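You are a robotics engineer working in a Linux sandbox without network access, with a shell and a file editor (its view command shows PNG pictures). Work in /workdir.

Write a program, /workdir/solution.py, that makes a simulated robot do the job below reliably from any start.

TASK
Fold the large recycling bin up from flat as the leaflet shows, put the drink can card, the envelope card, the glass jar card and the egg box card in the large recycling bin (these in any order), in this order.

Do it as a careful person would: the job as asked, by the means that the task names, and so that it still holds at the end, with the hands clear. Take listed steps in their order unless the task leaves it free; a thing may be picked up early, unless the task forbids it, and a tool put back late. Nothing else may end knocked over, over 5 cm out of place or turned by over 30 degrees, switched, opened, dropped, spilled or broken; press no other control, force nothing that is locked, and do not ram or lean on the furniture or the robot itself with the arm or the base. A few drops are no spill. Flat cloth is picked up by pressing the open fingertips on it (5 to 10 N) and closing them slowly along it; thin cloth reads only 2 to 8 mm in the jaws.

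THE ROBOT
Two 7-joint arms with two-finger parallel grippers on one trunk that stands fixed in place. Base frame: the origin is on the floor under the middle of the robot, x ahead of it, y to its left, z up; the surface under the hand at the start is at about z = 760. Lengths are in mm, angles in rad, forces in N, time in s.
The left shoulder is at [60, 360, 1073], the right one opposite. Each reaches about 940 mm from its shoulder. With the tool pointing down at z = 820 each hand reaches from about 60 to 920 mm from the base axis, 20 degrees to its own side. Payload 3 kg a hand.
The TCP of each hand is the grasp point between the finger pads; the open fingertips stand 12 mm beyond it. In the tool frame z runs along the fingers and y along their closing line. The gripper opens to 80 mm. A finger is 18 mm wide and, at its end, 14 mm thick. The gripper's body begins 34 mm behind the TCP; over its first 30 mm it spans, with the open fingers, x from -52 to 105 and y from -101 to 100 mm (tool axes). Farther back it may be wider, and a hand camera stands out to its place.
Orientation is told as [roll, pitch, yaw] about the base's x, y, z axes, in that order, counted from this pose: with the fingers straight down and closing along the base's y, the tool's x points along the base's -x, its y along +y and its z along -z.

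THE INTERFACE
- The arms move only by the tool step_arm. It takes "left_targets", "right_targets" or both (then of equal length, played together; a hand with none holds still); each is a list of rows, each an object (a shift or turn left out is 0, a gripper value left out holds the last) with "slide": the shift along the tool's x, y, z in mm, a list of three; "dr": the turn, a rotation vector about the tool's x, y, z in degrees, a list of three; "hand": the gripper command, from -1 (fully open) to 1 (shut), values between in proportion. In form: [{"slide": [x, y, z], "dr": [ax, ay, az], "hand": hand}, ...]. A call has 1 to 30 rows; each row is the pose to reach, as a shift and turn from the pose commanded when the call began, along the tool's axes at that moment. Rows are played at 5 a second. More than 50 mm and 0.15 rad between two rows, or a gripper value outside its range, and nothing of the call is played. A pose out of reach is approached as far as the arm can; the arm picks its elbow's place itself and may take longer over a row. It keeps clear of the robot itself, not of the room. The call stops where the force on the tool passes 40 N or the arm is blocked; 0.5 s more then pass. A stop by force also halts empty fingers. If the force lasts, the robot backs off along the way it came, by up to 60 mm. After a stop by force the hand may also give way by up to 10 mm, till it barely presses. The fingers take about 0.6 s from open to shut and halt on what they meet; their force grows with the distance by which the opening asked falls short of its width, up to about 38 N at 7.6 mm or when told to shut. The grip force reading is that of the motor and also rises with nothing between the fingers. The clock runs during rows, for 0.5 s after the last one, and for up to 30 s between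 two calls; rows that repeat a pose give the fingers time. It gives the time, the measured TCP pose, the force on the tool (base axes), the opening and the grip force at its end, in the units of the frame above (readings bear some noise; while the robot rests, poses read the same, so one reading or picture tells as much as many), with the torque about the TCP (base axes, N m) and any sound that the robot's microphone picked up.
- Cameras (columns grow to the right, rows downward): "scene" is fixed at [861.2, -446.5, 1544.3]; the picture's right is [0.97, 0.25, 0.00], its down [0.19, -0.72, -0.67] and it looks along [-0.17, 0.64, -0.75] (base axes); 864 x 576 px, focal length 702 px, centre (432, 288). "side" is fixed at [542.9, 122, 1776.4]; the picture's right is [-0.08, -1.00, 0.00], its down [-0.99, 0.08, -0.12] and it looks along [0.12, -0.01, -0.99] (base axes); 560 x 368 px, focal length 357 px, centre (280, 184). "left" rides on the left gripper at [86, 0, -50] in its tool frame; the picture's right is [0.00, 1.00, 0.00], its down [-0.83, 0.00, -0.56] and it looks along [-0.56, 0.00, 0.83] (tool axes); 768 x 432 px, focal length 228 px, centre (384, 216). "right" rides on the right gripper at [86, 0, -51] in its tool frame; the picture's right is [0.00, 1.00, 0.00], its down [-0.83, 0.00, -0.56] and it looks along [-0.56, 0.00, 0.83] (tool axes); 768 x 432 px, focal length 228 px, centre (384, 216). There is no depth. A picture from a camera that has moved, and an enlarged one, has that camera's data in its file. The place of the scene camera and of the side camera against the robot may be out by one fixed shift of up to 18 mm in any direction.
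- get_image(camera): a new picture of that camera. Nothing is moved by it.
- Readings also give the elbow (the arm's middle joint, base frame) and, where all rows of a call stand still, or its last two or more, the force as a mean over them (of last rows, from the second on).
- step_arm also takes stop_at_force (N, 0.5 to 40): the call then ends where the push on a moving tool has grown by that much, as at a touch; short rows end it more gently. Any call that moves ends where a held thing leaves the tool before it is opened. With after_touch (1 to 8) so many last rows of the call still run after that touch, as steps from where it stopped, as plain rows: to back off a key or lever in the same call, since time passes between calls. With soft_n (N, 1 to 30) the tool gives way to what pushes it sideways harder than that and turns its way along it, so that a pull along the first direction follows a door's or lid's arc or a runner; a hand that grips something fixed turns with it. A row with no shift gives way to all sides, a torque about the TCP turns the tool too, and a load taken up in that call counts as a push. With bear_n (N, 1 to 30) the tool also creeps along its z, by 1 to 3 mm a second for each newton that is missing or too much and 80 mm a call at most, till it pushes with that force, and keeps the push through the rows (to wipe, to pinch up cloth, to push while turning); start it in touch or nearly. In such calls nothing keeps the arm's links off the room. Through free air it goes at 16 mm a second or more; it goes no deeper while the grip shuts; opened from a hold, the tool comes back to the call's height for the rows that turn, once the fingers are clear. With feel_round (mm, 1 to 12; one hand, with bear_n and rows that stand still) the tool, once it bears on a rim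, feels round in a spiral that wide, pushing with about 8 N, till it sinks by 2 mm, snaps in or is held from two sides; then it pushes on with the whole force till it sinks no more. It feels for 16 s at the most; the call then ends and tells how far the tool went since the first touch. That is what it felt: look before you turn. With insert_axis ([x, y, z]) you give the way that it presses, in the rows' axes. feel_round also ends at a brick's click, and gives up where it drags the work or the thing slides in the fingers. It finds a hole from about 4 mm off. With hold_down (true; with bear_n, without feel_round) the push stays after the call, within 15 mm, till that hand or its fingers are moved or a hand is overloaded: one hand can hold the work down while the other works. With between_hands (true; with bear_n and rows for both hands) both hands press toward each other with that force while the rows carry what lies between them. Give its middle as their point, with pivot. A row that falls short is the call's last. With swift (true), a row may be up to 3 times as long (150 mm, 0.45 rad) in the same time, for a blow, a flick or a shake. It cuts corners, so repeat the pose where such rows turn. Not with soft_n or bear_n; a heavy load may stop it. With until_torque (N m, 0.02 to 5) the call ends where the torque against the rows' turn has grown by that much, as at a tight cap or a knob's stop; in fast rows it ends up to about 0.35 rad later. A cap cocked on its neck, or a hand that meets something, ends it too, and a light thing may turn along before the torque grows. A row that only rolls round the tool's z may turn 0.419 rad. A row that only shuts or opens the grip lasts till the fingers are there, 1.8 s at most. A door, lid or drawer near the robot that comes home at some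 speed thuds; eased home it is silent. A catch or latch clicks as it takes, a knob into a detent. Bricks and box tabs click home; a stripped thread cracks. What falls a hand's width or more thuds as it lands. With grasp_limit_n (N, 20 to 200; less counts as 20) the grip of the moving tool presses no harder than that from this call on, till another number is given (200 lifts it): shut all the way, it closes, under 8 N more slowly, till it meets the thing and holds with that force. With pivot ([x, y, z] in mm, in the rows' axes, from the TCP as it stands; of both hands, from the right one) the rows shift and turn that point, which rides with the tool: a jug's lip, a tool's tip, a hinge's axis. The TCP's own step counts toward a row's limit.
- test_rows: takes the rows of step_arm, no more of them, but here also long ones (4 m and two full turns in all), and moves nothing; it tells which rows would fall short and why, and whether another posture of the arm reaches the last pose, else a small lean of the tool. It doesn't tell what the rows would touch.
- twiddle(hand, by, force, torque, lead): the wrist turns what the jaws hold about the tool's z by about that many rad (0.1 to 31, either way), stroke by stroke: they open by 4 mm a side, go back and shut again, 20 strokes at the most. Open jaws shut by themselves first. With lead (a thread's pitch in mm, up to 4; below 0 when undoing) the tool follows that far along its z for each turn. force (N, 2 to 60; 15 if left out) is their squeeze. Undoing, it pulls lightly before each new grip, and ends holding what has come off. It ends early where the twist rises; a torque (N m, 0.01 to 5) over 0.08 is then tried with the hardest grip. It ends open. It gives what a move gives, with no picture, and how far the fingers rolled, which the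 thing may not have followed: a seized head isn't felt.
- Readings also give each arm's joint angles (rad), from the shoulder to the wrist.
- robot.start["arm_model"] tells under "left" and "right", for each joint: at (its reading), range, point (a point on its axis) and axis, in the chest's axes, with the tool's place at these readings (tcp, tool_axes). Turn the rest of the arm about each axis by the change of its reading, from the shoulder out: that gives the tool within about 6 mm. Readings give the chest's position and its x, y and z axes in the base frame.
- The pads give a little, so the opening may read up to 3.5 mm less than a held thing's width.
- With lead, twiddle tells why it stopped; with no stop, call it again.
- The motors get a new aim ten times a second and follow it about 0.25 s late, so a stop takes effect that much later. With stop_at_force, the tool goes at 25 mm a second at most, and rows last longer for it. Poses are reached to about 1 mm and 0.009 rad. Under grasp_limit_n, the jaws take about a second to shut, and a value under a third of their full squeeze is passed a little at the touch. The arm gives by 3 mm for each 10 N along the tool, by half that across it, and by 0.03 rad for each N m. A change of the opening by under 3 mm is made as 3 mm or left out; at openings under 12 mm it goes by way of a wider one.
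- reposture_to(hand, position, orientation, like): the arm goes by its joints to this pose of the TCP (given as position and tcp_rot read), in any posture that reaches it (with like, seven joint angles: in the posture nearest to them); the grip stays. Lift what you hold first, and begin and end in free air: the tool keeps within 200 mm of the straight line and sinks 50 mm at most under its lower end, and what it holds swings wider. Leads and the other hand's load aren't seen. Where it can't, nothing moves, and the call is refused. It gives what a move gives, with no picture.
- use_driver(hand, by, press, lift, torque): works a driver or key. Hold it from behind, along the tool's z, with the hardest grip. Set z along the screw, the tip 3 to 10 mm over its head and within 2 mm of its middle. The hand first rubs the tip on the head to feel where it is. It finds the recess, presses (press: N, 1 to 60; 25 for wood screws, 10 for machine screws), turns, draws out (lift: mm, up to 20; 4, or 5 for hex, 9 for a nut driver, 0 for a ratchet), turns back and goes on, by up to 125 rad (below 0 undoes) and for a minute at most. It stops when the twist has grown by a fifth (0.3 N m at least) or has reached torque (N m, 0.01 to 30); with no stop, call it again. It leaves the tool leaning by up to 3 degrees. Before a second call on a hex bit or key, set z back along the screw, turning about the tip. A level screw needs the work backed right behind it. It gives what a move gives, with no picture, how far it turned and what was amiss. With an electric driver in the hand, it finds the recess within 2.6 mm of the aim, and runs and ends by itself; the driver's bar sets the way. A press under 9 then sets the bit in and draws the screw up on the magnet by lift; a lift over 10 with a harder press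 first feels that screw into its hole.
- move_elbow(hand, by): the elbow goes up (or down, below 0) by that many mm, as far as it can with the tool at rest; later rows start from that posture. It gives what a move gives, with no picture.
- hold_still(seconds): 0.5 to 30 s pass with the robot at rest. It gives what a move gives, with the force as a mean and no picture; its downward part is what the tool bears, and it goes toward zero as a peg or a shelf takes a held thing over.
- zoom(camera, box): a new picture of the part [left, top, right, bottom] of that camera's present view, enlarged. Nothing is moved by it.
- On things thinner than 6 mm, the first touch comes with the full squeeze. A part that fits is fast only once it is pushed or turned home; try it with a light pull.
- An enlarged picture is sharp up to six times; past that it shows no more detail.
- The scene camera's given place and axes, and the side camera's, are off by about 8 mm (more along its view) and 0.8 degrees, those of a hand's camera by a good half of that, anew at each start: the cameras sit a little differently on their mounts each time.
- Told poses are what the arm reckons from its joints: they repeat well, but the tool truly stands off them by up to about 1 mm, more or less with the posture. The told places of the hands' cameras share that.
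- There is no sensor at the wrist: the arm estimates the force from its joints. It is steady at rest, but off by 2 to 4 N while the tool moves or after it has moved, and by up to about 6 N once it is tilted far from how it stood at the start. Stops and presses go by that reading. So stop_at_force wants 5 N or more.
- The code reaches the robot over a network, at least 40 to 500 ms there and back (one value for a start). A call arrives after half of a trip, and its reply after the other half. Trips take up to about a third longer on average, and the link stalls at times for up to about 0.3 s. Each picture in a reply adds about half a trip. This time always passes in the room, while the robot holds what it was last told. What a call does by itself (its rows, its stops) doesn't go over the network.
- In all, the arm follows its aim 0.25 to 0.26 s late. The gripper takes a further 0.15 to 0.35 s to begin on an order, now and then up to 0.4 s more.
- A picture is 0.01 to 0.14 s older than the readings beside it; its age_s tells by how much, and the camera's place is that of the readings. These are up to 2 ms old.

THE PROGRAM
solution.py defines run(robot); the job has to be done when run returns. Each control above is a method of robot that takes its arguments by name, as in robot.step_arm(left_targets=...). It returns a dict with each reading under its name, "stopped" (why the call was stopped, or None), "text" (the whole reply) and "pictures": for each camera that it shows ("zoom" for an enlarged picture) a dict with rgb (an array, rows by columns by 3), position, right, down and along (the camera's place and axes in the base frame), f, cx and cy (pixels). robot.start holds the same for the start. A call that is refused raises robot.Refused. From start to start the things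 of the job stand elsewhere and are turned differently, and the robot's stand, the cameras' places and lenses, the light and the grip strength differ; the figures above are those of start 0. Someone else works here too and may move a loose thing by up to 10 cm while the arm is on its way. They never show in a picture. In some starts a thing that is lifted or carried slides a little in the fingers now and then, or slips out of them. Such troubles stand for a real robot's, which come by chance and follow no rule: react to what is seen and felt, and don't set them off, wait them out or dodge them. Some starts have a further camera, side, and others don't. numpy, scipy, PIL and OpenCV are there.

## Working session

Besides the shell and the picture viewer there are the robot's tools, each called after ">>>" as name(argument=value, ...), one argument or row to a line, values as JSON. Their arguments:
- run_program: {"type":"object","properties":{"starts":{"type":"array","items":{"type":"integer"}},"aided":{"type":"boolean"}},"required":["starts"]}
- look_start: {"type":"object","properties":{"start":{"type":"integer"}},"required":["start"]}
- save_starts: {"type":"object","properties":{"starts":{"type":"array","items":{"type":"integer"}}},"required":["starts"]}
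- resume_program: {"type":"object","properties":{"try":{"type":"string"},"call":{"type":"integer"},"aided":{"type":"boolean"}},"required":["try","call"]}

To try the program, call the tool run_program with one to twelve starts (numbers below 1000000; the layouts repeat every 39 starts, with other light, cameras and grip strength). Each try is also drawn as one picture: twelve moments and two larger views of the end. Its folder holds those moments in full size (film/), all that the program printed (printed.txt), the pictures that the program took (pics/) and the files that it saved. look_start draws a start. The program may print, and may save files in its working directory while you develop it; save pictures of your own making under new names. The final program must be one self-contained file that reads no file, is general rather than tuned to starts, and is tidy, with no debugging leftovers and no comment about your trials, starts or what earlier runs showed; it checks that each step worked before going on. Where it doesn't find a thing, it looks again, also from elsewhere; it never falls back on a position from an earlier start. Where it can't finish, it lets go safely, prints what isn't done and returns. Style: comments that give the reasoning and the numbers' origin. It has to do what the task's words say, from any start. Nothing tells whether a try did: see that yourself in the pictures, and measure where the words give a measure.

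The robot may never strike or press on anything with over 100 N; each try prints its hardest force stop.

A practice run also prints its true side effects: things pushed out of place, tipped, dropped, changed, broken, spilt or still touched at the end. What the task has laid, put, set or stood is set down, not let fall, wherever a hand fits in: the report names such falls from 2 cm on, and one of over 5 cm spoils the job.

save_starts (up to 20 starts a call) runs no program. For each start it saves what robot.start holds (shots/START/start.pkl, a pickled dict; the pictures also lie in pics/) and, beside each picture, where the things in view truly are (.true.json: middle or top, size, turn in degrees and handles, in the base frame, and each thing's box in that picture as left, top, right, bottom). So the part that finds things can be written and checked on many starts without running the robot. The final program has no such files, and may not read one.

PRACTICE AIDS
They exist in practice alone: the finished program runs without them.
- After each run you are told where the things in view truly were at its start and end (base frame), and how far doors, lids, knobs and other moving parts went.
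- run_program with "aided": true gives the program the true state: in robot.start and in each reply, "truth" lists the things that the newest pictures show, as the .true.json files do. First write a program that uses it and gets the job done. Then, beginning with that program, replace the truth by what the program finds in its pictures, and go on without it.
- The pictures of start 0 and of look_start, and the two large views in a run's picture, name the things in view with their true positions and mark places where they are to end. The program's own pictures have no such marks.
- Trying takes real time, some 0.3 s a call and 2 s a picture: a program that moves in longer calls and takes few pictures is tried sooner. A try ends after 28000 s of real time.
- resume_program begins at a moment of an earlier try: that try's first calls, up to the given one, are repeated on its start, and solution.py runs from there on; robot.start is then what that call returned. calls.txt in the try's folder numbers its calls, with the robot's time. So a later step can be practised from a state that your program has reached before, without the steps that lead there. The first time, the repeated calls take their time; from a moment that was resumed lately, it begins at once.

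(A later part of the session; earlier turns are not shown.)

```bash
cd /workdir && sed -n 900,1439p solution.py
```

```text
    """Push on a long wall's edge, carry it up by friction, and hold it bent over till it sets."""
    outward, hinge = frame.v * side, frame.at(-5, WALL_HINGE * side, SHEET / 2)
    axes = pointing_down(frame.u, -outward, 2)

    def finger(out, up):
        return by_edge(hinge + outward * out + UP * up, axes, -outward)

    def at(angle):      # the wall is 56 long: 53 presses on its edge, 44 to 48 lie on its face
        if angle <= 90:
            return finger((53 - ramp(angle, 0, 45)) * cos(angle),
                          low + 52 * sin(angle) - 8 * ramp(angle, 50, 80))
        radius = 44 + 4 * ramp(angle, 90, 140)
        return finger(radius * cos(angle) + sin(angle), radius * sin(angle) - cos(angle))

    if begun > 30:      # a wall that is part way up would meet the gripper's body, so stay off the table
        hand.go(finger(64, 90))
        low, angles = 0.0, steps(begun - 28, 160, 8)
    else:
        hand.go(finger(64, 90), finger(64, 3))
        hand.touch_down(9)      # beyond the table's edge it touches nothing and ends below the wall
        low = hand.position[2] - finger(64, 0)[0][2] + 0.2
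        angles = (0, 2, 4, 7, 10, 14, 18, *steps(18, 160, 8))   # slowly at first, so the edge doesn't slip
    hand.play(hand.line([at(angles[0])], mm=3) + [at(angle) for angle in angles])
    hand.wait(8)
    hand.play([at(angle) for angle in steps(160, 80, 15)] + [finger(25, 45), finger(25, 90)])


@backs_off
def crease_ear(hand, frame, side):
    """Bend an ear to and fro between nearly shut fingers, which puts no load on its wall."""
    outward, hinge = frame.v * side, frame.at(EAR_HINGE, 53 * side, 22 + TIP)

    def at(angle, opening, shift=0):
        return (hinge + 35 * (frame.u * cos(angle) - outward * sin(angle)) + shift,
                turned(UP, -side * angle) @ pointing_down(-side * frame.u), opening)

    hand.go(at(0, 40, UP * 60 + outward * 5), at(0, 40, outward * 5))
    hand.play([at(0, 5)] * 3)
    hand.approach(*[at(angle, 5) for angle in steps(0, 135, 8.4)])
    # Even if it was halted the hand goes back on its arc: opened there, it would push the wall out.
    back = steps(abs(hand.turn_from(at(0, 5)[1])), 80, 8.4)
    hand.play([at(angle, 5) for angle in back] + [at(80, 25, UP * up) for up in (0, 0, 30, 60)])


def wall_grip(box):
    """A grip on the near wall that leans away from the working end and clears the other."""
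    frame = box.frame
    u = -50 if box.state["outer-"] > 45 else -60
    return frame.at(u, WALL_HINGE + SHEET / 2, 45), pointing_down(-frame.u, -frame.u, 25)


def grip_near_wall(job):
    """Take the measured bin by its near wall, bring it to the work place and measure it there."""
    hand = job.right
    for _ in attempts(3, "I can't get hold of the bin's wall"):
        position, axes = wall_grip(job.bin)
        if pinch_wall(hand, position, axes, 40, 0.7):       # one layer reads 1.5
            goal, near = work_place(job)
            if not near:
                slide_bin(hand, job.bin, goal, (position, axes))
            measure(job)
            if np.linalg.norm(hand.position - wall_grip(job.bin)[0]) < 8:
                return
        hand.let_go()
        measure(job)


@backs_off
def fold_ear(hand, frame, side):
    """Sweep an ear inward with one finger and pinch it flat on its wall; tell whether it was there."""
    axes, opening = pointing_down(frame.u), 32

    def at(angle, up=0):    # the inner finger's corner runs along the ear's outer face, 15 over the floor
        radius = 38 if angle <= 90 else 24 + 8 * ramp(angle, 90, 140)
        u = EAR_HINGE + radius * cos(angle) + sin(angle) + 9
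        v = WALL_HINGE - radius * sin(angle) + cos(angle) + FINGER * (angle <= 90) + opening / 2
        return frame.at(u, side * v, 15 + TIP + up), axes, opening

    hand.go(at(-30, 55), at(-30))       # 6 clear of the splayed ear
    hand.play([at(angle) for angle in (*steps(-30, 40, 8), *steps(40, 150, 10))])
    pinch = frame.at(EAR_HINGE - 24, side * 50, 15 + TIP)
    doubled = hand.pinch(pinch, axes) > 3       # ear and wall read 4 to 6, the wall alone 1.5
    hand.play([(pinch, axes, opening)] * 3 + [at(angle) for angle in (140, 120, 100, 85, 75)]
              + [at(75, 30), at(75, 60)])
    return doubled


@backs_off
def tip_up(hand, box):
    """Tip the bin 45 degrees over the end flap's crease, so that the flap then stands off the table.

    The bin is drawn back meanwhile: the flap trails, and the arm stays within its reach.
    """
    frame, grip, axes = box.frame, hand.position, hand.axes
    crease = frame.at(END_HINGE, 0, SHEET / 2)

    def at(angle):
        turn = turned(frame.v, angle)
        shift = UP * 2 * ramp(angle, 0, 10) - frame.u * draw * max(0, angle - 5)
        return crease + turn @ (grip - crease) + shift, turn @ axes, 0

    for draw in np.arange(4.0, 6.1, 0.5):       # mm for each degree
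        if hand.excess(*at(45)) < 0:
            break
    hand.play([at(angle) for angle in (*steps(0, 45, 5), *steps(45, 0, 5), 0)], holding=True)
    hand.play([hand.shifted(0, 30)] * 4)        # let it settle, in case it slid in the fingers


def astride(frame, inner, outer, up):
    """The fingers on either side of the end wall: their inner faces along u, and their tips' height."""
    return frame.at((inner + outer) / 2, 0, up + TIP), pointing_down(frame.v), outer - inner


def roll_flap(hand, frame):
    """Raise the straight end flap with the inner finger, and roll it over the ears."""
    length = END_EDGE - END_HINGE

    def finger(out, up, v=0.0):
        point = frame.at(END_HINGE + out, v, SHEET / 2 + up)
        return by_edge(point, pointing_down(frame.v), -frame.u, OPEN)

    def raising(angle):     # 16 to 30 under the flap's tip, beside its tab at first
        return finger(length * cos(angle) + sin(angle),
                      max(5, length * sin(angle) - 30 + 14 * ramp(angle, 15, 75)),
                      25 - 25 * ramp(angle, 45, 90))

    def rolling(angle):     # 45 out along the inner wall, round the top crease, 58 over the floor
        return finger(45 * cos(angle) + sin(angle) - 2.4 * ramp(angle, 90, 135),
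                      58 + 45 * sin(angle) - cos(angle))

    hand.go(finger(length + 9, 90, 25), finger(length + 9, 5, 25))
    hand.play([raising(angle) for angle in steps(5, 50, 5)])
    hand.play([raising(angle) for angle in steps(50, 90, 6)]
              + [rolling(angle) for angle in steps(90, 180, 8)])
    # The inner finger keeps the flap level while the outer one closes in behind the outer wall.
    hand.play([astride(frame, 42, 122, 54)]
              + [astride(frame, 42, outer, 49) for outer in (122, 108, 94, 84, 79)])


def gather_flap(hand, frame):
    """Push a flap that has sprung open, still curled, up again; leaning, the inner finger clears it."""
    def finger(u, up, opening):
        return by_edge(frame.at(u, 0, up), pointing_down(frame.v, frame.u, 30), frame.u, opening)

    hand.go(finger(138, 90, OPEN), finger(138, 25, OPEN))
    hand.go(finger(91, 38, OPEN), mm=8)
    hand.play([finger(91, 40, opening) for opening in (70, 60, 50, 42)])
    hand.go(astride(frame, 42, 79, 49), mm=8)


def press_tab(hand, frame):
    """Bring the tab over its slot with the fingers, then bear on the wall's top with the palm.

    In this order, since a loaded tab sticks on the floor. The wall is 6.8 thick; squeezed, its
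    layers can't slide, so the fingers stop just short of that. The palm, 46 above the fingertips,
    meets the wall when they are 13 over the table. Opening and shutting shake a stuck tab loose.
    """
    def closing(opening, up):
        return astride(frame, END_WALL - opening / 2, END_WALL + opening / 2, up)

    for gap in (7.2, 6.6, 7.8):
        hand.play([closing(12, 17)] * 2 + [closing(gap, 17)] * 6)
        hand.play([closing(gap, up) for up in (15, 14, 13)])
        for opening in (gap, 14, 0, 14):
            hand.play([hand.shifted(0, opening)] * 7, bear_n=18)
            if hand.clicked:
                return


@backs_off
def fold_end(hand, box):
    """Fold the end flap in, from whatever shape it is in, and press it home."""
    frame = box.frame
    if box.state["outer+"] > 80:        # in place, but not locked
        hand.go(astride(frame, 58, 88, 80))
        hand.go(astride(frame, 58, 88, 20), mm=5, stop_at_force=8)
    else:
        curled = box.state["top+"] + box.state["inner+"] > 65
        (gather_flap if curled else roll_flap)(hand, frame)
        # The inner finger pushes the inner wall down, then back against the ears.
        way_down = (43, 44), (43, 39), (43, 34), (46, 28), (50, 22)
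        hand.play([astride(frame, inner, 79, up) for inner, up in way_down])
        hand.play([astride(frame, inner, 78, 20) for inner in (54, 58, 62, 66)])
    press_tab(hand, frame)


def end_is_shut(job):
    """Look down on the end at +u. Unlocked, its flap has sprung out over the table and is measured."""
    hand, box = job.left, job.bin
    hand.approach((box.frame.at(END_WALL, 0, 120), pointing_down(box.frame.v), OPEN))
    view = hand.view()
    beyond = view.colours(box.frame.grid(np.arange(92, 108), np.arange(-30, 31), 0))
    shut = is_green(beyond).mean() < 0.3
    hinges = ("outer+", "top+", "inner+")       # their angles when locked, and when sprung back
    box.state.update(zip(hinges, (90.0, 94.0, 85.0) if shut else (48.0, 35.0, 55.0)))
    if not shut:
        measure(job, {hinge: range(0, 61, 10) for hinge in hinges})
    return shut


def move_by_end(job, end, goal):
    """Pinch a finished end wall and slide the bin to a place, its other end tipped off the table."""
    hand, box = job.left, job.bin
    for _ in attempts(4, "I can't move the bin by its end wall"):
        frame = box.frame
        position, axes = frame.at(END_WALL * end, 0, 30), pointing_down(frame.v * end)
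        if pinch_wall(hand, position, axes, 30, 3):     # three layers read 6
            heel, tip = frame.at(77 * end, 0), turned(frame.v, 3 * end)
            slide_bin(hand, box, goal, (position, axes), (heel + tip @ (position - heel) + UP, tip @ axes))
        hand.let_go()
        measure(job)
        if np.linalg.norm(box.place - goal) < 12:
            return


def hold_blank(job):
    """Have the right hand hold the blank down, unless it still does; tell whether it is in place."""
    if job.right.load < 12:
        stand_back(job)
        hold_flap_down(job.right, job.bin.frame)
        measure(job)
    return np.linalg.norm(job.bin.frame.local(job.right.position)[:2] - (-153, 0)) < 10


def raise_walls(job):
    """Stand both long walls up, and loosen the far ear while its wall still has no other support."""
    left, right, box = job.left, job.right, job.bin
    for _ in attempts(3, "I can't hold the blank down"):
        lay_out(job)
        calibrate(box, left)
        if hold_blank(job):
            break
        right.let_go()       # the blank was moved while the hand was on its way
        park(right)
    for side in (1, -1):
        wall = "wall" + sign_name(side)
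        box.state.update({"ear" + sign_name(end, side): SPLAY for end in (1, -1)})
        for _ in attempts(4, "a long wall won't stay up"):
            raise_wall(left, box.frame, side, box.state[wall])
            measure(job, {wall: range(0, 131, 10)})
            hold_blank(job)
            if box.state[wall] > 80:
                break
    crease_ear(left, box.frame, -1)
    box.state["ear+-"] = 65.0       # where it springs back to
    right.let_go()
    measure(job)


def fold_ears(job):
    """Turn in both ears of the end at +u."""
    for side in (-1, 1):
        ear = "ear+" + sign_name(side)
        for _ in attempts(3, "an ear won't fold in"):
            doubled = fold_ear(job.left, job.bin.frame, side)
            if doubled:
                job.bin.state[ear] = 90.0
            measure(job)
            if doubled:
                break


def close_end(job):
    """Fold the ears and the flap of the end at +u, and see that it stays shut."""
    left, right, box = job.left, job.right, job.bin
    grip_near_wall(job)
    if box.state["outer+"] < 11:
        fold_ears(job)
    for _ in attempts(7, "an end of the bin won't lock"):
        if box.state["outer+"] < 11:        # the finger needs 20 mm under the flap's tip
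            stand_back(job)
            tip_up(right, box)
            box.state["outer+"] = 16.0      # where it springs back to
            measure(job, {"outer+": range(0, 41, 5)})
            grip_near_wall(job)
            continue
        left.clicked = False
        fold_end(left, box)
        left.let_go()
        if not left.clicked:
            left.wait(8)        # friction may hold an unlocked flap for some seconds
        if not end_is_shut(job):
            grip_near_wall(job)
        elif left.clicked:
            right.let_go()
            right.approach(right.shifted(-150 * box.frame.u))
            return


def start_afresh(job):
    """Let the bin settle free of both hands, and see which of its ears still stand out."""
    for hand in (job.left, job.right):
        hand.let_go()
    measure(job, {"ear++": (90, SPLAY), "ear+-": (90, SPLAY)})


def fold_bin(job):
    """The walls, one end, a half turn of the bin, and the other end."""
    raise_walls(job)
    for second in (False, True):
        if second:
            job.bin.swap_ends()
            move_by_end(job, -1, work_place(job)[0])
        try:
            close_end(job)
        except Trouble:
            start_afresh(job)
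            close_end(job)
    job.bin.state.update({"wall+": 92.0, "wall-": 92.0})    # as they look: their cut edges aren't green


# ------------------------------------------------------------------------------------- cards
# The cards are 30 x 30 x 3 and stand 11 to 41 over the table in the holder's slots. A card's border
# tells its kind of waste: the four that are named are the recyclable ones, bordered lime green.

SLOTS = [(u, 28.0) for u in (69.0, 23.0, -23.0, -69.0)] + [(u, -28.0) for u in (46.0, 0.0, -46.0)]
SPOTS = [(10.0, -18.0), (-10.0, -18.0), (10.0, 18.0), (-10.0, 18.0)]    # where the fingers fit in the bin
CARRY = 102.0       # the TCP's height at which a card's lower edge clears the bin's rim by 12


def facing_cards(frame):
    """The camera 130 in front of the holder, turned toward it as far as the wrist allows."""
    yaw = np.clip(77 + wrap(math.degrees(math.atan2(-frame.v[1], -frame.v[0])) - 77), -60, 215)
    side = turned(UP, yaw) @ -AHEAD
    return frame.at(0, 130, 130) - 86 * side, pointing_down(side), OPEN


def redness(job):
    """For each slot, how little red there is in its card's border, against the wood of the holder.

    Lime reads 0.6 to 0.75, yellow 0.9, and the other borders and the cards' backs read 1 or more.
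    """
    view = locate(job.holder, job.right, facing_cards)
    frame = job.holder.frame
    view = job.right.close_up(view, frame.grid((-95, 95), (-40, 40), (15, 45)).reshape(-1, 3))
    wood = np.median(view.colours(frame.grid(np.arange(-80, 80), np.arange(38, 45), 18)), (0, 1))
    readings = {}
    for u, v in SLOTS:
        face = frame.grid(u + np.arange(-19, 19, 0.5), v + 1.5, np.arange(18, 44, 0.5))
        red, green, blue = np.moveaxis((view.colours(face) + 1) / wood, -1, 0)
        readings[u, v] = np.percentile(np.where(blue < green, red / green, 2), 7)   # a border fills 20 %
    return readings


def wanted_slots(job):
    """Look at the holder from either side in turn till just four lime borders show."""
    for attempt in attempts(6, "I can't make out the four cards"):
        if attempt % 2 == 0:
            calibrate(job.holder, job.right)
        readings = redness(job)
        fourth, fifth = sorted(readings.values())[3:5]
        if fourth < min(0.85, fifth - 0.06):
            return [slot for slot in SLOTS if readings[slot] <= fourth]
        job.holder.state["yaw"] += 180


def across(frame):
    """Tool axes for closing along a frame's v, with the camera on the side that the wrist likes."""
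    return pointing_down(frame.u if frame.u @ LEFT < 0 else -frame.u)


def over_holder(frame):
    return frame.at(0, 0, 130) + 10 * across(frame)[:, 0], across(frame), OPEN


def lift_card(hand):
    """Lift to the carrying height, slowly while in the slot; tell whether a card has come along."""
    hand.approach(hand.shifted(UP * 12), mm=6)
    hand.approach(hand.shifted(UP * (TABLE + CARRY - hand.position[2])))
    return hand.holds


def take_from_slot(job, slot):
    """Pinch a standing card's upper 12 mm by its faces and lift it out; tell whether it came."""
    hand, holder = job.right, job.holder
    locate(holder, hand, over_holder)
    position, axes = holder.frame.at(*slot, 29 + TIP), across(holder.frame)
    if (hand.approach((position + UP * 40, axes, 26), (position + UP * 20, axes, 26))
            and hand.approach((position, axes, 26), mm=4, stop_at_force=8)):
        hand.approach(*[(position, axes, 0)] * 4, grasp_limit_n=200)
        if not hand.holds:
            hand.approach(*[(position, axes, 26)] * 3)
    return lift_card(hand)


def dropped_card(job):
    """Look along the way from the holder to the bin for a card that has fallen on the table."""
    hand, box, holder = job.right, job.bin, job.holder
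    for share in (0.5, 0.2, 0.8):
        x, y, _ = holder.place + share * (box.place - holder.place)
        hand.approach((np.array([x, y, TABLE + 170]), pointing_down(-AHEAD), OPEN))
        view = hand.view()
        xs, ys = np.arange(job.edge + 4, job.board - 55), y + np.arange(-150, 150)
        for card in loose_cards(view, xs, ys, 250):
            # What is in the holder or the bin shows as well; the line of sight tells it apart.
            sight = card.origin + np.linspace(0, 0.35, 8)[:, None] * (view.position - card.origin)
            if min(holder.distance(sight), box.distance(sight)) > 8 and card.origin[1] < box.state["y"]:
                return card
    return None


def take_dropped(job):
    """Pick a card that has slipped out of the fingers up again; tell whether it came."""
    hand, box, card = job.right, job.bin, dropped_card(job)
    if card is None:
        return False
    if box.state["y"] < card.origin[1] + 195:       # the gripper's body comes lower than the bin's rim
        park(hand)
        move_by_end(job, 1, np.array([box.state["x"], card.origin[1] + 205, 90]))
        park(job.left)

    def room(axes):
        return job.holder.distance(card.origin + np.outer((-36, 36), axes[:, 1]))

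    sides = [side if side @ LEFT < 0 else -side for side in (card.u, card.v)]
    take_by_edges(hand, card, max(map(pointing_down, sides), key=room))
    return lift_card(hand)


def shortfall(hand, place):
    """By how much a hand fails to reach the farthest spot in a bin at this place."""
    frame = Frame(*place)
    return max(hand.excess(frame.at(u, v, 32), pointing_down(-frame.v)) for u, v in CORNERS * (26, 18))


def bring_bin(job):
    """Slide the bin toward the holder with the left hand, till the right one reaches into it."""
    box = job.bin
    goal = np.array([job.edge + 64, box.place[1], 90])      # the near wall 12 inside the table's edge
    while (shortfall(job.right, goal) > -8
           and clearance(box, job.holder, Frame(*goal).origin - box.frame.origin) > 22):
        goal[1] -= 4
    park(job.right)
    move_by_end(job, 1, goal)
    park(job.left)


def look_into_bin(job):
    """Measure the bin with the right hand's camera inside its walls; fetch it if it is too far."""
    def over_bin(frame):
        return frame.at(0, 46, 155), pointing_down(-frame.v), None

    for _ in range(2):
        if shortfall(job.right, job.bin.place) > 8:
            bring_bin(job)
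        view = locate(job.bin, job.right, over_bin)
        if shortfall(job.right, job.bin.place) <= 8:
            break
    return view


def lay_in_bin(job, spot):
    """Stand the held card on the bin's floor and tip it over outward."""
    hand = job.right
    look_into_bin(job)
    frame, (u, v), opening = job.bin.frame, spot, max(26, hand.width + 7)
    if opening > 26:        # held flat, the card needs no tipping, but the fingers need more room
        u, v = 2.5 * u, 0.6 * v
    axes, outward = pointing_down(-frame.v), frame.u * np.sign(u) * (opening == 26)
    hand.approach((frame.at(u, v, CARRY), axes, None))
    if hand.holds and hand.approach((frame.at(u, v, 36 + TIP), axes, None)):
        hand.touch_down(19)     # deeper, the gripper's body would meet the rim
        hand.approach(*[hand.shifted(UP + outward * way, opening) for way in (0, 0, 0, 8, 12, 16, 16)])
    hand.approach(hand.shifted(UP * 70))


def floor_covered(job):
    """The area that cards hide of the bin's dark floor: 900 for each, or 180 if it stands on edge."""
    view = look_into_bin(job)
    floor = view.colours(job.bin.frame.grid(np.arange(-66, 67), np.arange(-46, 47), 4))
    return np.sum(floor[..., 0] > np.median(floor[..., 1]))


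def put_card(job, slot, spot):
    """Move a card from its slot to the bin; tell whether the bin's floor then shows one more."""
    hand, before = job.right, job.covered
    for _ in range(4):
        if hand.holds or take_from_slot(job, slot) or take_dropped(job):
            lay_in_bin(job, spot)
        if not hand.holds:
            job.covered = floor_covered(job)
            if job.covered > before + 120:
                return True
    if hand.holds:
        raise Trouble("I can't reach down into the bin")
    return False


def fill_bin(job):
    """Put the four cards in the bin, with the right hand alone."""
    if shortfall(job.right, job.bin.place) > -8:
        bring_bin(job)
    else:
        park(job.right)
        park(job.left)
    for slot, spot in zip(wanted_slots(job), SPOTS):
        job.cards_left -= put_card(job, slot, spot)


# -------------------------------------------------------------------------------- the whole job

class Job:
    """The hands, the things and what is known of the table."""

    def __init__(self, robot):
        readings = dict(robot.start)
        self.left, self.right = Hand(robot, "left", readings), Hand(robot, "right", readings)
        self.bin, self.holder = Bin(), Holder()
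        self.edge = self.board = None       # the x of the table's and of the game board's near edge
        self.covered = 0                    # how much of the bin's floor the cards hide
        self.folded, self.cards_left = False, len(SPOTS)


def survey(job):
    """Find the holder, the blank, and the strip of bare table on which it can be folded."""
    find(job.holder, job.right)
    find(job.bin, job.left)
    views = calibrate(job.bin, job.left)
    job.edge, job.board = bare_strip(views[1:], job.bin.state["y"])


def run(robot):
    job = Job(robot)
    try:
        survey(job)
        fold_bin(job)
        job.folded = True
        fill_bin(job)
    except (Trouble, robot.Refused) as trouble:
        print(f"I had to stop: {trouble}.")
        if job.folded and job.right.holds:
            job.right.touch_down(job.right.position[2] - TABLE - TIP)
        for hand in (job.left, job.right):
            hand.let_go()
    for hand in (job.right, job.left):
        park(hand)
    if not job.folded:
        print("Not done: the bin isn't folded up, and no card is in it.")
    elif job.cards_left:
        print(f"Not done: {job.cards_left} of the four cards didn't get into the bin.")
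```

```bash
cd /workdir && awk '{d=$2-p; p=$2; printf "%s:%s(%.1f) ", $1, substr($4,1,4), d} END{print ""}' runs/111_start500224/calls.txt | fold -w 200; echo; awk '{d=$2-p; p=$2; printf "%s:%s(%.1f) ", $1, substr($4,1,4), d} END{print ""}' runs/111_start500220/calls.txt | fold -w 200; ls runs/111_start500224/pics/*.png | xargs -n1 basename | tr '\n' ' '
```

```text
1:step(1.3) 2:get_(0.3) 3:step(2.4) 4:get_(0.3) 5:step(3.3) 6:get_(0.2) 7:step(3.2) 8:get_(0.2) 9:step(3.2) 10:get_(0.3) 11:step(4.5) 12:step(2.5) 13:step(1.8) 14:step(1.8) 15:step(1.5) 16:step(1.4) 1
7:get_(0.4) 18:step(2.4) 19:step(2.5) 20:step(2.0) 21:step(1.8) 22:step(1.4) 23:step(1.3) 24:get_(0.3) 25:step(2.4) 26:step(2.4) 27:step(1.8) 28:step(1.1) 29:step(1.6) 30:get_(0.4) 31:step(3.7) 32:get
_(0.3) 33:step(3.9) 34:step(2.0) 35:step(2.6) 36:step(1.2) 37:step(1.6) 38:get_(0.2) 39:step(2.9) 40:step(2.4) 41:step(2.5) 42:step(1.4) 43:step(1.6) 44:get_(0.3) 45:step(3.7) 46:get_(0.3) 47:step(3.1
) 48:get_(0.3) 49:step(3.1) 50:get_(0.3) 51:step(3.3) 52:repo(2.0) 53:step(3.8) 54:step(2.0) 55:step(2.0) 56:step(1.5) 57:get_(0.3) 58:step(2.7) 59:step(2.0) 60:step(6.6) 61:hold(8.8) 62:step(3.2) 63:
step(1.6) 64:get_(0.3) 65:step(2.9) 66:step(1.7) 67:step(6.6) 68:hold(8.8) 69:step(3.1) 70:step(2.4) 71:get_(0.3) 72:step(2.7) 73:step(1.4) 74:step(6.8) 75:step(2.1) 76:step(3.6) 77:step(1.4) 78:step(
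1.5) 79:step(3.8) 80:get_(0.3) 81:step(2.1) 82:step(1.9) 83:step(1.6) 84:step(1.0) 85:get_(0.3) 86:step(2.3) 87:step(4.8) 88:step(1.6) 89:step(2.9) 90:step(1.7) 91:get_(0.3) 92:step(2.5) 93:step(4.8) 
94:step(1.6) 95:step(2.8) 96:step(1.4) 97:get_(0.3) 98:step(1.7) 99:repo(1.1) 100:step(4.6) 101:step(2.1) 102:step(2.1) 103:get_(0.3) 104:step(1.9) 105:step(1.6) 106:step(1.7) 107:get_(0.3) 108:step(4
.4) 109:step(2.5) 110:step(4.6) 111:step(2.0) 112:step(1.8) 113:step(1.5) 114:step(2.6) 115:step(1.8) 116:step(1.0) 117:step(2.3) 118:step(2.2) 119:step(1.4) 120:step(1.5) 121:get_(0.3) 122:step(1.9) 
123:step(1.4) 124:step(1.5) 125:step(1.9) 126:step(1.7) 127:step(1.6) 128:step(6.4) 129:step(1.6) 130:step(1.4) 131:step(3.4) 132:get_(0.3) 133:step(2.5) 134:step(1.8) 135:step(1.6) 136:step(1.1) 137:
get_(0.3) 138:step(2.2) 139:step(4.8) 140:step(1.6) 141:step(3.0) 142:step(1.3) 143:get_(0.3) 144:step(2.3) 145:step(4.8) 146:step(1.6) 147:step(2.7) 148:step(2.1) 149:get_(0.3) 150:step(2.1) 151:repo
(1.1) 152:step(4.6) 153:step(2.0) 154:step(1.4) 155:get_(0.3) 156:step(1.9) 157:step(1.6) 158:step(0.9) 159:get_(0.3) 160:step(4.1) 161:step(2.6) 162:step(4.6) 163:step(2.0) 164:step(2.3) 165:step(1.6
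) 166:step(0.6) 167:step(2.6) 168:step(1.4) 169:step(2.2) 170:step(2.6) 171:step(1.4) 172:step(1.6) 173:get_(0.3) 174:step(1.9) 175:step(1.4) 176:step(1.6) 177:step(4.0) 178:step(1.8) 179:step(2.1) 18
0:step(1.6) 181:step(2.3) 182:step(1.8) 183:step(1.4) 184:step(3.4) 185:get_(0.3) 186:step(3.8) 187:step(4.5) 188:get_(0.3) 189:step(3.9) 190:get_(0.2) 191:step(3.2) 192:get_(0.3) 193:step(4.2) 194:ge
t_(0.4) 195:zoom(0.4) 196:step(5.7) 197:get_(0.3) 198:zoom(0.4) 199:step(3.3) 200:get_(0.3) 201:step(1.8) 202:step(2.1) 203:step(2.4) 204:step(1.1) 205:step(1.4) 206:step(3.0) 207:get_(0.3) 208:step(1
.7) 209:step(1.2) 210:step(3.7) 211:step(2.2) 212:step(1.1) 213:step(1.5) 214:get_(0.3) 215:step(2.9) 216:get_(0.3) 217:step(1.5) 218:step(2.1) 219:step(1.6) 220:step(1.2) 221:step(1.1) 222:step(2.4) 
223:get_(0.3) 224:step(1.7) 225:step(1.3) 226:step(3.6) 227:step(2.2) 228:step(1.2) 229:step(1.5) 230:get_(0.3) 231:step(2.9) 232:get_(0.3) 233:step(2.1) 234:step(2.0) 235:step(1.6) 236:step(1.2) 237:
step(1.3) 238:step(2.8) 239:get_(0.3) 240:step(1.7) 241:step(1.2) 242:step(3.4) 243:step(2.2) 244:step(1.4) 245:step(1.2) 246:get_(0.2) 247:step(3.0) 248:get_(0.3) 249:step(2.0) 250:step(1.8) 251:step
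(1.7) 252:step(1.2) 253:step(1.2) 254:step(3.2) 255:get_(0.2) 256:step(1.6) 257:step(1.3) 258:step(3.7) 259:step(2.9) 260:step(1.2) 261:step(1.2) 262:get_(0.3) 263:step(6.4) 264:step(1.3) 

1:step(1.2) 2:get_(0.1) 3:step(1.6) 4:get_(0.1) 5:step(2.5) 6:get_(0.1) 7:step(3.0) 8:get_(0.1) 9:step(2.9) 10:get_(0.1) 11:step(3.4) 12:step(2.4) 13:step(1.8) 14:step(1.0) 15:step(1.3) 16:get_(0.1) 1
7:step(3.4) 18:get_(0.1) 19:step(3.8) 20:step(2.6) 21:step(2.4) 22:step(1.0) 23:step(1.4) 24:get_(0.1) 25:step(2.4) 26:step(2.5) 27:step(2.8) 28:step(0.9) 29:step(1.6) 30:get_(0.1) 31:step(3.5) 32:get
_(0.0) 33:step(2.9) 34:get_(0.1) 35:step(2.8) 36:get_(0.1) 37:step(3.0) 38:repo(1.7) 39:step(3.9) 40:step(2.2) 41:step(1.9) 42:step(2.2) 43:get_(0.1) 44:step(2.4) 45:step(1.7) 46:step(6.4) 47:hold(8.6
) 48:step(2.9) 49:step(1.4) 50:get_(0.2) 51:step(2.6) 52:step(1.6) 53:step(6.5) 54:hold(8.6) 55:step(2.2) 56:step(1.4) 57:get_(0.1) 58:step(1.7) 59:step(1.9) 60:step(6.6) 61:step(1.4) 62:step(3.2) 63:
step(1.2) 64:step(1.4) 65:step(2.7) 66:get_(0.1) 67:step(1.8) 68:step(1.6) 69:step(1.4) 70:step(0.8) 71:get_(0.1) 72:step(2.8) 73:step(4.6) 74:step(1.3) 75:step(2.7) 76:step(1.4) 77:get_(0.1) 78:step(
2.1) 79:step(4.6) 80:step(1.4) 81:step(2.6) 82:step(1.5) 83:get_(0.1) 84:step(1.6) 85:repo(0.8) 86:step(4.5) 87:step(1.7) 88:step(1.2) 89:get_(0.1) 90:step(1.6) 91:step(1.4) 92:step(0.7) 93:get_(0.1) 
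94:step(3.9) 95:step(2.4) 96:step(4.4) 97:step(1.8) 98:step(1.6) 99:step(1.9) 100:step(1.5) 101:step(1.6) 102:step(1.4) 103:step(1.2) 104:step(2.0) 105:step(2.0) 106:step(1.2) 107:step(1.9) 108:get_(0
.1) 109:step(1.7) 110:step(1.3) 111:step(2.3) 112:step(1.8) 113:step(1.6) 114:step(1.4) 115:step(6.4) 116:step(1.6) 117:step(1.3) 118:step(3.0) 119:get_(0.1) 120:step(3.0) 121:step(1.6) 122:step(2.1) 
123:step(0.8) 124:get_(0.1) 125:step(2.0) 126:step(4.6) 127:step(1.4) 128:step(2.6) 129:step(1.1) 130:get_(0.1) 131:step(2.2) 132:step(4.6) 133:step(1.4) 134:step(2.6) 135:step(1.5) 136:get_(0.1) 137:
step(1.6) 138:repo(0.9) 139:step(4.3) 140:step(1.8) 141:step(1.4) 142:get_(0.1) 143:step(1.6) 144:step(1.4) 145:step(0.8) 146:get_(0.1) 147:step(3.9) 148:step(2.4) 149:step(4.4) 150:step(1.8) 151:step
(1.6) 152:step(1.5) 153:step(1.1) 154:step(2.4) 155:step(1.2) 156:step(2.0) 157:step(2.4) 158:step(1.2) 159:step(1.3) 160:get_(0.1) 161:step(2.1) 162:step(1.2) 163:step(1.4) 164:step(3.6) 165:step(1.8
) 166:step(1.8) 167:step(1.4) 168:step(2.2) 169:step(1.6) 170:step(1.3) 171:step(3.0) 172:get_(0.1) 173:step(3.6) 174:step(3.0) 175:get_(0.1) 176:step(2.8) 177:get_(0.1) 178:step(2.9) 179:get_(0.0) 18
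0:step(6.8) 181:get_(0.1) 182:zoom(0.2) 183:step(3.2) 184:get_(0.1) 185:step(1.5) 186:step(1.8) 187:step(1.4) 188:step(1.0) 189:step(1.0) 190:step(4.8) 191:get_(0.1) 192:step(1.5) 193:step(1.0) 194:st
ep(3.7) 195:step(1.9) 196:step(1.0) 197:step(2.0) 198:get_(0.1) 199:step(4.9) 200:get_(0.1) 201:step(2.6) 202:step(1.7) 203:step(1.4) 204:step(1.0) 205:step(1.1) 206:step(4.7) 207:get_(0.1) 208:step(1
.5) 209:step(1.0) 210:step(3.3) 211:step(2.0) 212:step(1.0) 213:step(1.3) 214:get_(0.1) 215:step(4.8) 216:get_(0.1) 217:step(1.5) 218:step(1.8) 219:step(1.4) 220:step(1.0) 221:step(1.0) 222:step(4.6) 
223:get_(0.1) 224:step(1.2) 225:step(1.0) 226:step(3.2) 227:step(2.0) 228:step(1.0) 229:step(1.0) 230:get_(0.1) 231:step(4.8) 232:get_(0.1) 233:step(1.8) 234:step(1.8) 235:step(1.4) 236:step(1.0) 237:
step(1.1) 238:step(4.6) 239:get_(0.1) 240:step(1.3) 241:step(1.0) 242:step(3.4) 243:step(2.0) 244:step(1.0) 245:step(1.0) 246:get_(0.1) 247:step(6.8) 248:step(0.9) 
000_left.png 000_right.png 000_scene.png 000_side.png 002_right.png 004_left.png 007_left.png 009_left.png 012_left.png 021_left.png 030_left.png 037_left.png 040_left.png 048_left.png 056_left.png 058_left.png 061_left.png 063_left.png 073_left.png 082_left.png 092_left.png 104_left.png 110_left.png 117_left.png 124_left.png 131_left.png 135_left.png 151_left.png 164_left.png 169_left.png 176_left.png 183_left.png 190_left.png 194_left.png 210_left.png 223_left.png 226_right.png 228_right.png 230_right.png 233_right.png 234_zoom.png 236_right.png 237_zoom.png 239_right.png 247_right.png 254_right.png 256_right.png 264_right.png 271_right.png 273_right.png 281_right.png 288_right.png 290_right.png 298_right.png 305_right.png 
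```

View /workdir/runs/111_start500224/film.png

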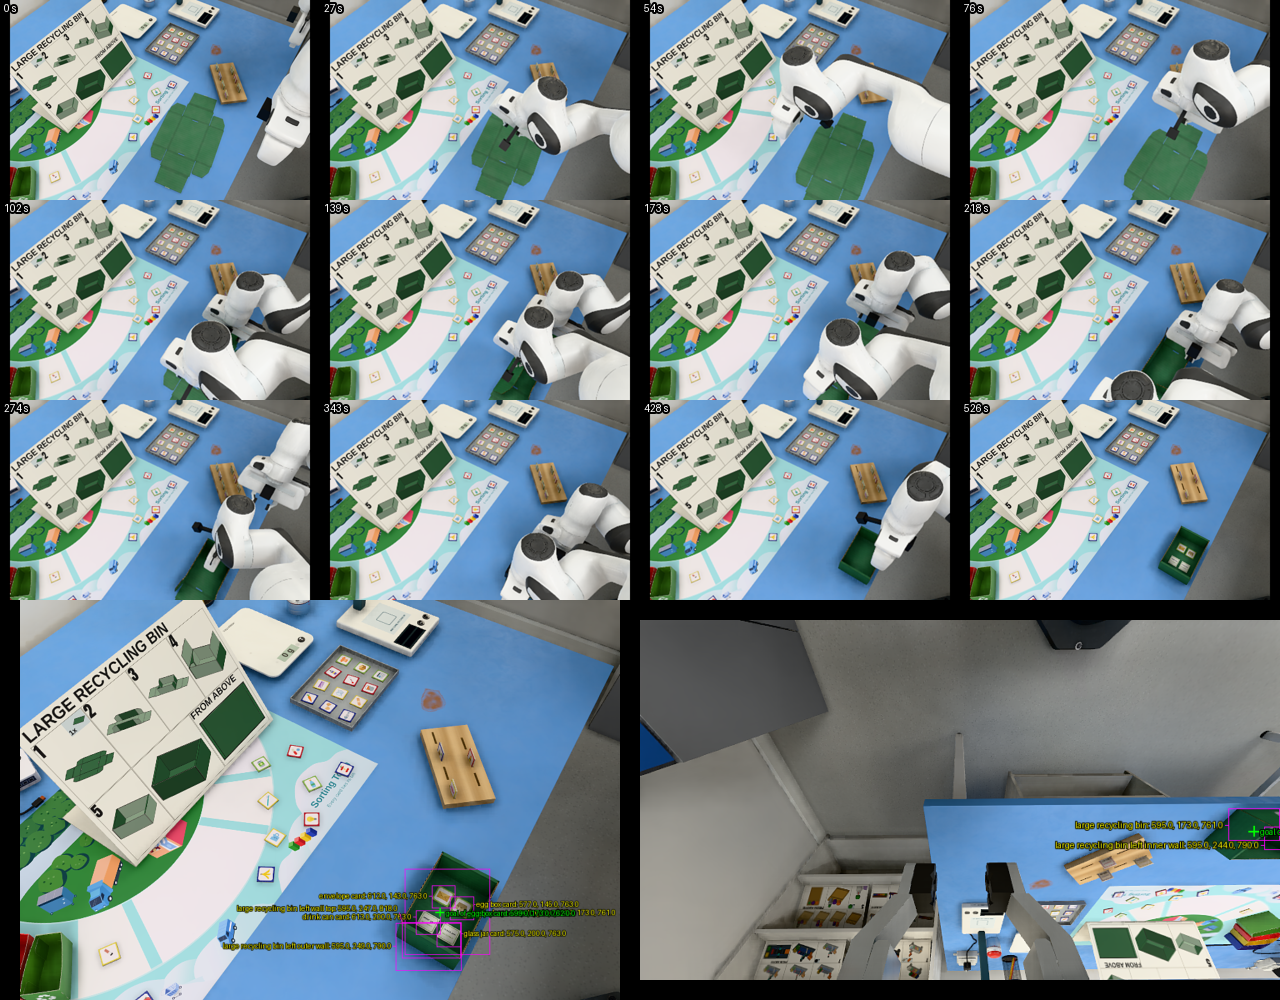

